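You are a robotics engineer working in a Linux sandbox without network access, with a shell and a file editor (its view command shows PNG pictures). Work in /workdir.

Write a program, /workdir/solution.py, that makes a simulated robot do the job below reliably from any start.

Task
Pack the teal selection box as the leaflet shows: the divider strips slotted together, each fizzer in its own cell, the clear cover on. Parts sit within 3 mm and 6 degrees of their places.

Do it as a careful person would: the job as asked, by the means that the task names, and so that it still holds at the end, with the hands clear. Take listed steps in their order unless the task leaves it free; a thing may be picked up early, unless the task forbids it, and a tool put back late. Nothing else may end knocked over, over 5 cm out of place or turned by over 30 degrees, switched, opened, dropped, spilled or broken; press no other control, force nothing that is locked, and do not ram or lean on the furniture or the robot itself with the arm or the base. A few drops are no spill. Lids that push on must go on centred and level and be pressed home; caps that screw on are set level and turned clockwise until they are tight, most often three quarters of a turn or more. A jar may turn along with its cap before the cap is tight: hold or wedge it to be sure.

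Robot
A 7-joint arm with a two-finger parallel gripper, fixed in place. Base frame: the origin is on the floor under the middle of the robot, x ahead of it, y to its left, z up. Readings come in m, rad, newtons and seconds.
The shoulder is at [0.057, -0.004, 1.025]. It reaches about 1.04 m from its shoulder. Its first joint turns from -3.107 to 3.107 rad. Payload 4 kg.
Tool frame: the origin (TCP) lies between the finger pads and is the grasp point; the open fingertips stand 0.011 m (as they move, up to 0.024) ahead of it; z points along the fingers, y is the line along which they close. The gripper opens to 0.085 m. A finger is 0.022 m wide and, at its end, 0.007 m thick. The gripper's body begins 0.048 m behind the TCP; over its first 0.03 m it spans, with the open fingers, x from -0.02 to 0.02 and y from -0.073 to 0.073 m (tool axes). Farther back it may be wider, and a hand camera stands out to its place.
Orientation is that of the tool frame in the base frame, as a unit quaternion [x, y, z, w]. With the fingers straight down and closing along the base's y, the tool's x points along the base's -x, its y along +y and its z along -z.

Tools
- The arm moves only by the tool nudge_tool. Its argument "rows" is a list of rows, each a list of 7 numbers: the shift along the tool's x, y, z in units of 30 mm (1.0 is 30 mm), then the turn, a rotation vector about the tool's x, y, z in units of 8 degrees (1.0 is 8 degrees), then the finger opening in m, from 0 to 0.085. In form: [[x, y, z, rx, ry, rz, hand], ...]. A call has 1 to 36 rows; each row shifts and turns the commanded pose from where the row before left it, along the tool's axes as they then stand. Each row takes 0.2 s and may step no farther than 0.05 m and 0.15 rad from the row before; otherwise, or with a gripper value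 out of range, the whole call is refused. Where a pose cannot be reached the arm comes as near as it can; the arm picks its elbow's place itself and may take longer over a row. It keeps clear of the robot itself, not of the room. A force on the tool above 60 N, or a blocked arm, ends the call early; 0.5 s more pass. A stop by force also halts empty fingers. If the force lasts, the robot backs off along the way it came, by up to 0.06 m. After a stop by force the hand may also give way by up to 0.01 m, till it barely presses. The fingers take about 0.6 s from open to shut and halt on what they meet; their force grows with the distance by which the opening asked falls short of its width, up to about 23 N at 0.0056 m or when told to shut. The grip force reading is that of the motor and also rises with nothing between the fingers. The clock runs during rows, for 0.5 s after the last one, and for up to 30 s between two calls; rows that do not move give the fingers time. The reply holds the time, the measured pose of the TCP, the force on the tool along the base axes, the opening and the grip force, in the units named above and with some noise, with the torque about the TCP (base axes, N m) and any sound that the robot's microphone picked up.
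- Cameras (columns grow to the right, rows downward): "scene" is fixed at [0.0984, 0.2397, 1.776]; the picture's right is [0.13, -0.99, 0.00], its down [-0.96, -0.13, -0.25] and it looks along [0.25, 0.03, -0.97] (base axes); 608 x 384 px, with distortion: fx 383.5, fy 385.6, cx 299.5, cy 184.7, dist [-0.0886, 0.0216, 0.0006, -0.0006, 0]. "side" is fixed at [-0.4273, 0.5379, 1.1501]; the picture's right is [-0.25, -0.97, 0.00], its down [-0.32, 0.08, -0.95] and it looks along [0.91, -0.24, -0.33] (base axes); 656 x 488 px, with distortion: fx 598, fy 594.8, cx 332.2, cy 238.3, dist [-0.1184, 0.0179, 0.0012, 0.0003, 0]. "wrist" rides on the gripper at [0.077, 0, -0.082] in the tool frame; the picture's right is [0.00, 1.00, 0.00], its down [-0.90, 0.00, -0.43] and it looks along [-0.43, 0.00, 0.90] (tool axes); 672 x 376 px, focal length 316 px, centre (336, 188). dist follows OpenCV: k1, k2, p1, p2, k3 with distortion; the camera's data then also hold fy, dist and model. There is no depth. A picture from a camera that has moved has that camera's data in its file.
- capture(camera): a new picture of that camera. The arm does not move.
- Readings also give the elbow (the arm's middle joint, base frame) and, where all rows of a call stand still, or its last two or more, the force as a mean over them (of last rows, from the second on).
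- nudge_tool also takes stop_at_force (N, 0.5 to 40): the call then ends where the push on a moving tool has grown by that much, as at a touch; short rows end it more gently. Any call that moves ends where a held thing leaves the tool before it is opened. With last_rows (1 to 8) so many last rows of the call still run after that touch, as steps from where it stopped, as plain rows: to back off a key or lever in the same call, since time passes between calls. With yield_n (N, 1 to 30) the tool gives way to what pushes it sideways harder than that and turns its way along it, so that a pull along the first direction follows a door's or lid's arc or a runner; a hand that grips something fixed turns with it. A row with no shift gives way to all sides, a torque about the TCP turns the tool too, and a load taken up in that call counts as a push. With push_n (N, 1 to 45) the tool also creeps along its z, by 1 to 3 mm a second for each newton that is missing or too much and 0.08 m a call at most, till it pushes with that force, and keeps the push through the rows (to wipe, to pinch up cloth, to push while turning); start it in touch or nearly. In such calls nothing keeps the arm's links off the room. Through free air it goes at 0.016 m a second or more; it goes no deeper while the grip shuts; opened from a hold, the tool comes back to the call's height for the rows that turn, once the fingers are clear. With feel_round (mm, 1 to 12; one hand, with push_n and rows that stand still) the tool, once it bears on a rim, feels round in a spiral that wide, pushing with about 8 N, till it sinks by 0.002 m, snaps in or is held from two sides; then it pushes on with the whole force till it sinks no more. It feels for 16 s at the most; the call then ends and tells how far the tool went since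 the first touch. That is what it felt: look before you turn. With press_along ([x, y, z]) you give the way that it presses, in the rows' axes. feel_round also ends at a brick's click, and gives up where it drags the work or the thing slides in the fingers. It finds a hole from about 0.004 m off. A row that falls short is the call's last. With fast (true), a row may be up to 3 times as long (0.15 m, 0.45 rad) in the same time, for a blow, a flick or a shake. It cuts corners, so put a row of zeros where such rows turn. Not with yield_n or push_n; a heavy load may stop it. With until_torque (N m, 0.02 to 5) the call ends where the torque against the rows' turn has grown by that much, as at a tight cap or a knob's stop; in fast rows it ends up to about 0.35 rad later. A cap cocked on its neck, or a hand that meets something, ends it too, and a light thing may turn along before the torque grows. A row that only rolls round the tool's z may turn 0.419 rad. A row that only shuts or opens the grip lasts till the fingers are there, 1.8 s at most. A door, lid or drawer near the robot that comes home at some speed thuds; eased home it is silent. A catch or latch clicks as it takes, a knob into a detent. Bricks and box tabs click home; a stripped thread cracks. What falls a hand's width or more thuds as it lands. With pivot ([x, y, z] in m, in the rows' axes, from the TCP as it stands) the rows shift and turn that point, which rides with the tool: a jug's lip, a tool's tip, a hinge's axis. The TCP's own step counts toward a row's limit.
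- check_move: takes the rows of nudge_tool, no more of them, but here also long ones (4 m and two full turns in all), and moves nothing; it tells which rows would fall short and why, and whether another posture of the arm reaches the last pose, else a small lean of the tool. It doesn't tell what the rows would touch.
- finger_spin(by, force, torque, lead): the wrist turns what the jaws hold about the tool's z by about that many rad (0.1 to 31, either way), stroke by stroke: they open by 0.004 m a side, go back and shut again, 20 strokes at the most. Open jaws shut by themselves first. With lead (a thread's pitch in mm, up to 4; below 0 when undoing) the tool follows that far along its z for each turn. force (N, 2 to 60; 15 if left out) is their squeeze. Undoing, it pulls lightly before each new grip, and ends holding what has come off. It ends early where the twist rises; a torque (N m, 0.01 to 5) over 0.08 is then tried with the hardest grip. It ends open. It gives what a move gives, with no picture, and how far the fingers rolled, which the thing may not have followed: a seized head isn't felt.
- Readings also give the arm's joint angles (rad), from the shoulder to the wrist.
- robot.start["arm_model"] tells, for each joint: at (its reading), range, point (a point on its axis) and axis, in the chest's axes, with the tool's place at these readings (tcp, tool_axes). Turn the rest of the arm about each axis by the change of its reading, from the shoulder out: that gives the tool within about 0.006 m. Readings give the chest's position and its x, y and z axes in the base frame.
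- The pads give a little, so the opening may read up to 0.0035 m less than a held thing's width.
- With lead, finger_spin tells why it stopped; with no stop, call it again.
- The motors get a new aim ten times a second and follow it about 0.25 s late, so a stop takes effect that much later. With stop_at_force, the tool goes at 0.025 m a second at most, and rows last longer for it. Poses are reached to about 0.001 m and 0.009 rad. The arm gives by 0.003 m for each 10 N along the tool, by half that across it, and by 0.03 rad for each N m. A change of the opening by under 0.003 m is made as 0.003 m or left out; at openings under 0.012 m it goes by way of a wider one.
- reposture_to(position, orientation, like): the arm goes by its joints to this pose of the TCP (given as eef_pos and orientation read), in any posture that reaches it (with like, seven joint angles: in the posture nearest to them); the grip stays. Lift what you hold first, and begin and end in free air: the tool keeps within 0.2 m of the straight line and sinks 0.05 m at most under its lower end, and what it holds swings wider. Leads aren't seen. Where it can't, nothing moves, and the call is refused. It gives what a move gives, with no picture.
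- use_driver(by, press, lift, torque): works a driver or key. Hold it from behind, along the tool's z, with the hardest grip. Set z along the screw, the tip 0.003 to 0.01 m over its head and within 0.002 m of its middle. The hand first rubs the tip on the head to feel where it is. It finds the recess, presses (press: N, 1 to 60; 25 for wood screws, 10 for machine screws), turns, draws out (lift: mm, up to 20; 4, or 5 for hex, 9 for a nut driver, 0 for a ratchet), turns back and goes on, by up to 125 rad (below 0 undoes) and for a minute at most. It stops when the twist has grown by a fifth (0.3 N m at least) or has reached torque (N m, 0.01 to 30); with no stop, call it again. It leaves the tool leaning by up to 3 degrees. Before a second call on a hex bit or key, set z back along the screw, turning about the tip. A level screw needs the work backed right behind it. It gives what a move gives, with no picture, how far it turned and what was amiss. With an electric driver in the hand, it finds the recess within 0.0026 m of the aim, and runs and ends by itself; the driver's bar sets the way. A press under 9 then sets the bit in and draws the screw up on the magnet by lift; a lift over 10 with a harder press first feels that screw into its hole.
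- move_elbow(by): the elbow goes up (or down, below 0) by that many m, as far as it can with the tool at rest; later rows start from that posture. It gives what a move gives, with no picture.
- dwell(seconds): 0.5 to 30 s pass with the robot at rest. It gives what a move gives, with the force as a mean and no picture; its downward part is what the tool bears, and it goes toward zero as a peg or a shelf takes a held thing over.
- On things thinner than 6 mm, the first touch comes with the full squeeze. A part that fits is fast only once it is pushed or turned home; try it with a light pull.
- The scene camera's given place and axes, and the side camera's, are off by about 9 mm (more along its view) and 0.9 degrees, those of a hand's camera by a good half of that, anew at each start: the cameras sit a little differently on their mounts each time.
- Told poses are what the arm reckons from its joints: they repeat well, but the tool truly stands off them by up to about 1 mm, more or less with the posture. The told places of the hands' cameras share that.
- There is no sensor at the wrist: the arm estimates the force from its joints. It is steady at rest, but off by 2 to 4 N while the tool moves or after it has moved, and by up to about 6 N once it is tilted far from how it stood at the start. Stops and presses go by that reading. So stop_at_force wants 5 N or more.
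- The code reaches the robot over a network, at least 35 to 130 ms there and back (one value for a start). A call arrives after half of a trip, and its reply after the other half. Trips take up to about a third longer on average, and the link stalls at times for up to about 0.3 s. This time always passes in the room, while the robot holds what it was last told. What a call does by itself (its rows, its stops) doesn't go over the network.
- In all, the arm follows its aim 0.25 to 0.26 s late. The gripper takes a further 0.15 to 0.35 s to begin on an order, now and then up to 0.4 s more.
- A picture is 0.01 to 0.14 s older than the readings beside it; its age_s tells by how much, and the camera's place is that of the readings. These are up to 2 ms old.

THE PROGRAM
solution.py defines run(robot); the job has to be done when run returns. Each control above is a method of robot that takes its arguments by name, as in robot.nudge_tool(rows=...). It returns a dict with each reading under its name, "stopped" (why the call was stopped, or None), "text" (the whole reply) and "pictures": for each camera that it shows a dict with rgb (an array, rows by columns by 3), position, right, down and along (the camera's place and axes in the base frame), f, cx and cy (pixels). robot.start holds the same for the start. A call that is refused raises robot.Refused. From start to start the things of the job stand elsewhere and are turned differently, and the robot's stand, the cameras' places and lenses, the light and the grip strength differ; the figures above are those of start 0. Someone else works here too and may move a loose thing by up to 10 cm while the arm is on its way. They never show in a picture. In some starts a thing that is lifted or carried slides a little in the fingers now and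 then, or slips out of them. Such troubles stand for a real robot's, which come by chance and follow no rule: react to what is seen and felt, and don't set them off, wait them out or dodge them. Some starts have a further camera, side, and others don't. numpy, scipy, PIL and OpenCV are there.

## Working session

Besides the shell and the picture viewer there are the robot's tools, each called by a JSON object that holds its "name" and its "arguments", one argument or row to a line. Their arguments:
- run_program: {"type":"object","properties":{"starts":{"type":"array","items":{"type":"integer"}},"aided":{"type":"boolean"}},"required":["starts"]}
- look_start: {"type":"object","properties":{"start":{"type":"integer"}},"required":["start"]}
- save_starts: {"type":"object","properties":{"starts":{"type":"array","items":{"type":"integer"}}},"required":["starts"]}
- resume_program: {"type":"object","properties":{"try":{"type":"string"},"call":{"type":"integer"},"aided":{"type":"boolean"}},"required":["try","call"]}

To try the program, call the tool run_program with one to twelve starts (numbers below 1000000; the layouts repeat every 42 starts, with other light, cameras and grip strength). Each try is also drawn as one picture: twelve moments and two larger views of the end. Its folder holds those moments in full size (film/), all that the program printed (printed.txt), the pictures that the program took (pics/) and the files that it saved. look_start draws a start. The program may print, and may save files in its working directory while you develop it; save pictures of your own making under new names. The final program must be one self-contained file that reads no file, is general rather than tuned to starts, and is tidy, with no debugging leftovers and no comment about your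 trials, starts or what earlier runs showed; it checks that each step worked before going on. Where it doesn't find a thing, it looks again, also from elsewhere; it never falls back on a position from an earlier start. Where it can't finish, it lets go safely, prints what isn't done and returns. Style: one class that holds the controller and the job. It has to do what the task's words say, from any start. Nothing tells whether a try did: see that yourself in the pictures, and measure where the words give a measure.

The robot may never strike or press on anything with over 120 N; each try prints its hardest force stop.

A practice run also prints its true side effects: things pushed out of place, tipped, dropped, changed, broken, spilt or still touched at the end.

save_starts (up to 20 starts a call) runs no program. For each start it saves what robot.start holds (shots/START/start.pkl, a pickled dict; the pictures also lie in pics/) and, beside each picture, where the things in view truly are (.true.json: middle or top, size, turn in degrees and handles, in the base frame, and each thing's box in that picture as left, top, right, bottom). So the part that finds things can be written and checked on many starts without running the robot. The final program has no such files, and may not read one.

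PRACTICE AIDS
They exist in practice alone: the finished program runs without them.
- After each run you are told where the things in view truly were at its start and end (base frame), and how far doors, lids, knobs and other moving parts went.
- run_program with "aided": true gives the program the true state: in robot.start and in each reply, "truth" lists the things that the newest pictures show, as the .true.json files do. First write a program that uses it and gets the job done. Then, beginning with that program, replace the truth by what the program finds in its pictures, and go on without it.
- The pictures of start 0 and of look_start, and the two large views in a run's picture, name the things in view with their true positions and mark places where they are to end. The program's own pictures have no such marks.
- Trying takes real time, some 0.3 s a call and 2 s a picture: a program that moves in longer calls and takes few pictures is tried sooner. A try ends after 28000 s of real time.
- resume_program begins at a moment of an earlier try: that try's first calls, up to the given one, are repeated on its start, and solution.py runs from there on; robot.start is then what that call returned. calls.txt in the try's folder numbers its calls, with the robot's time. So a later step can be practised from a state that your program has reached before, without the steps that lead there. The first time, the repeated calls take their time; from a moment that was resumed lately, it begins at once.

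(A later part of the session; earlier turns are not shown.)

View /workdir/dev/m_154862.png

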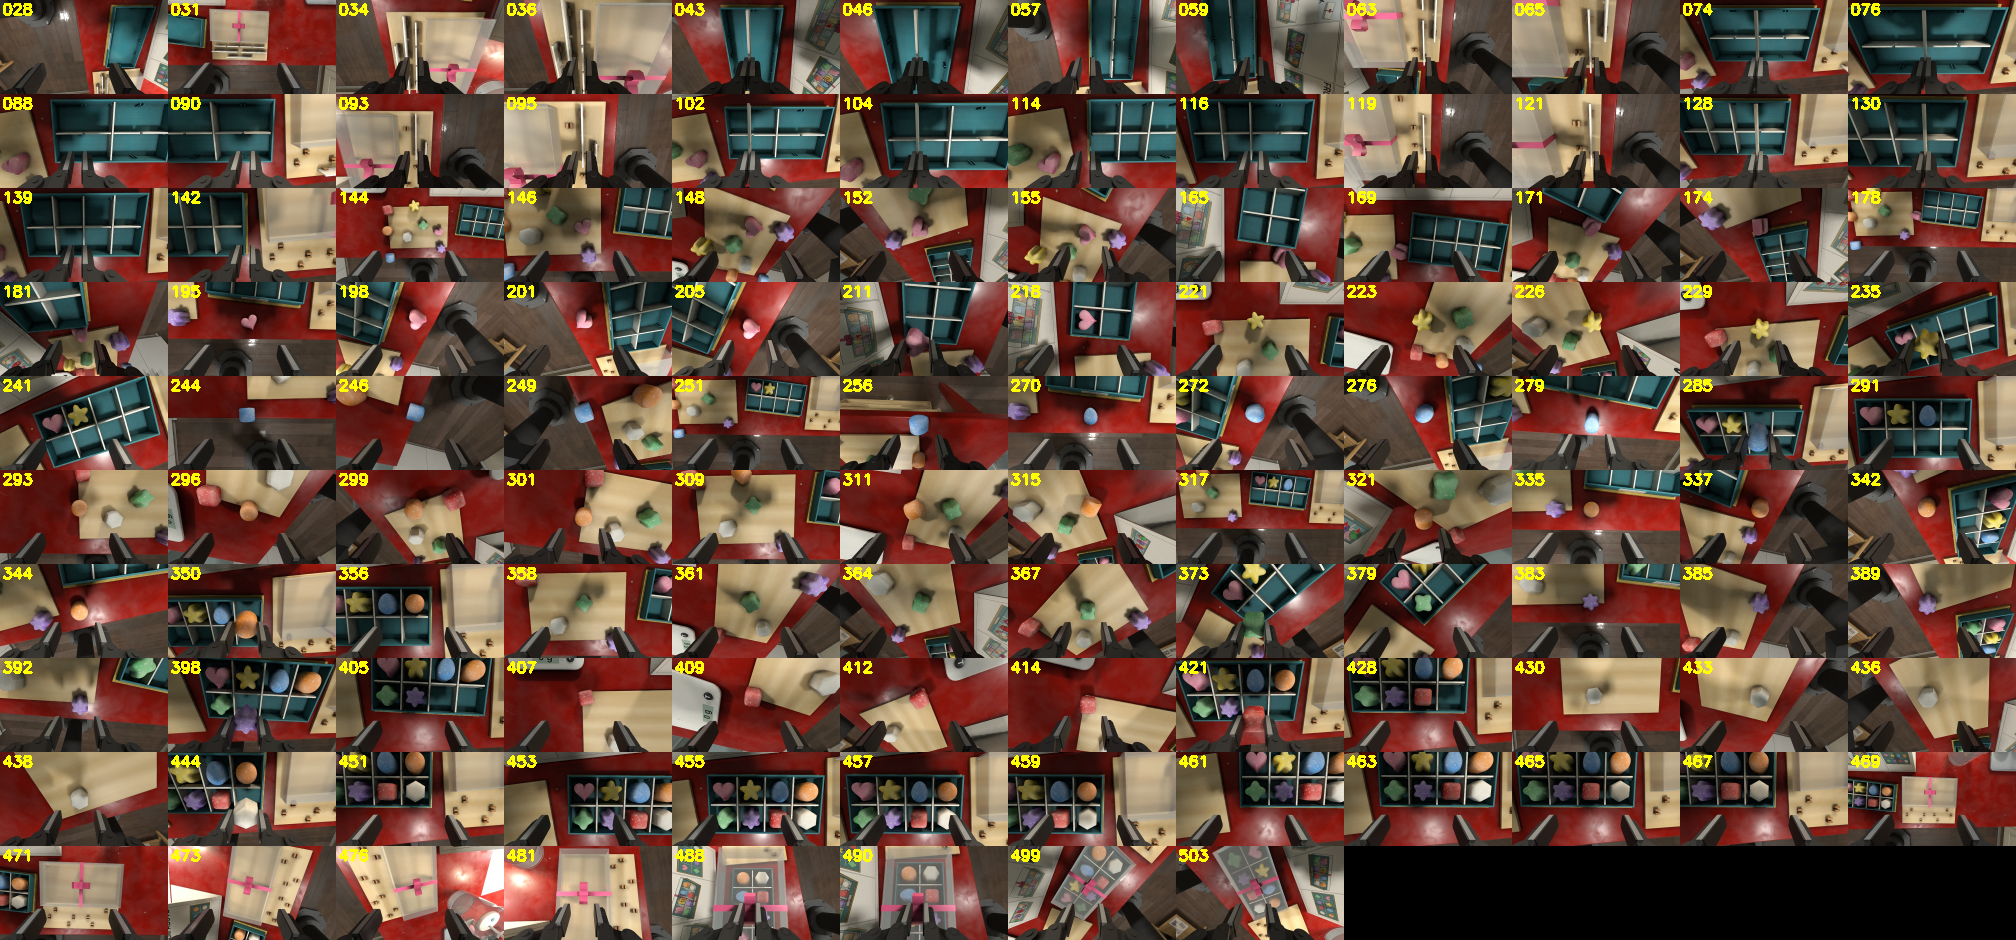

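View /workdir/dev/m_619034.png

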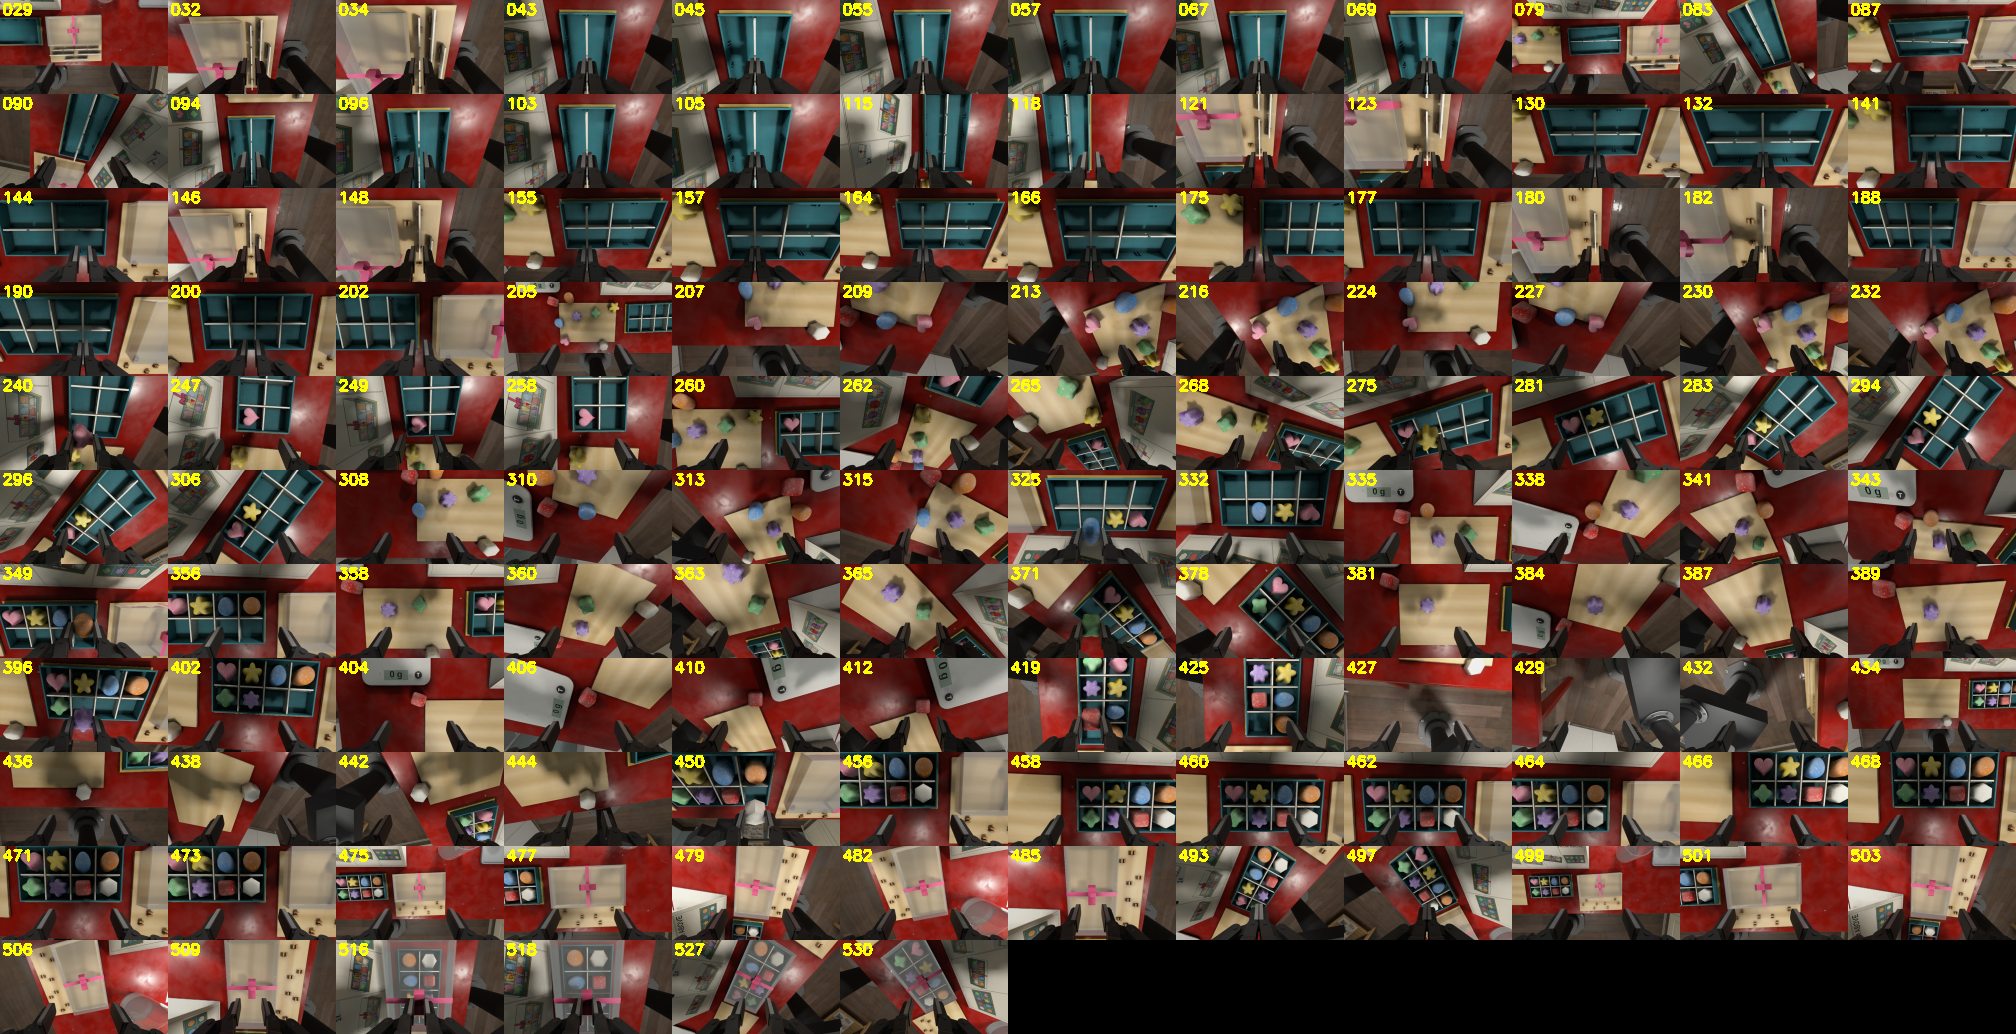

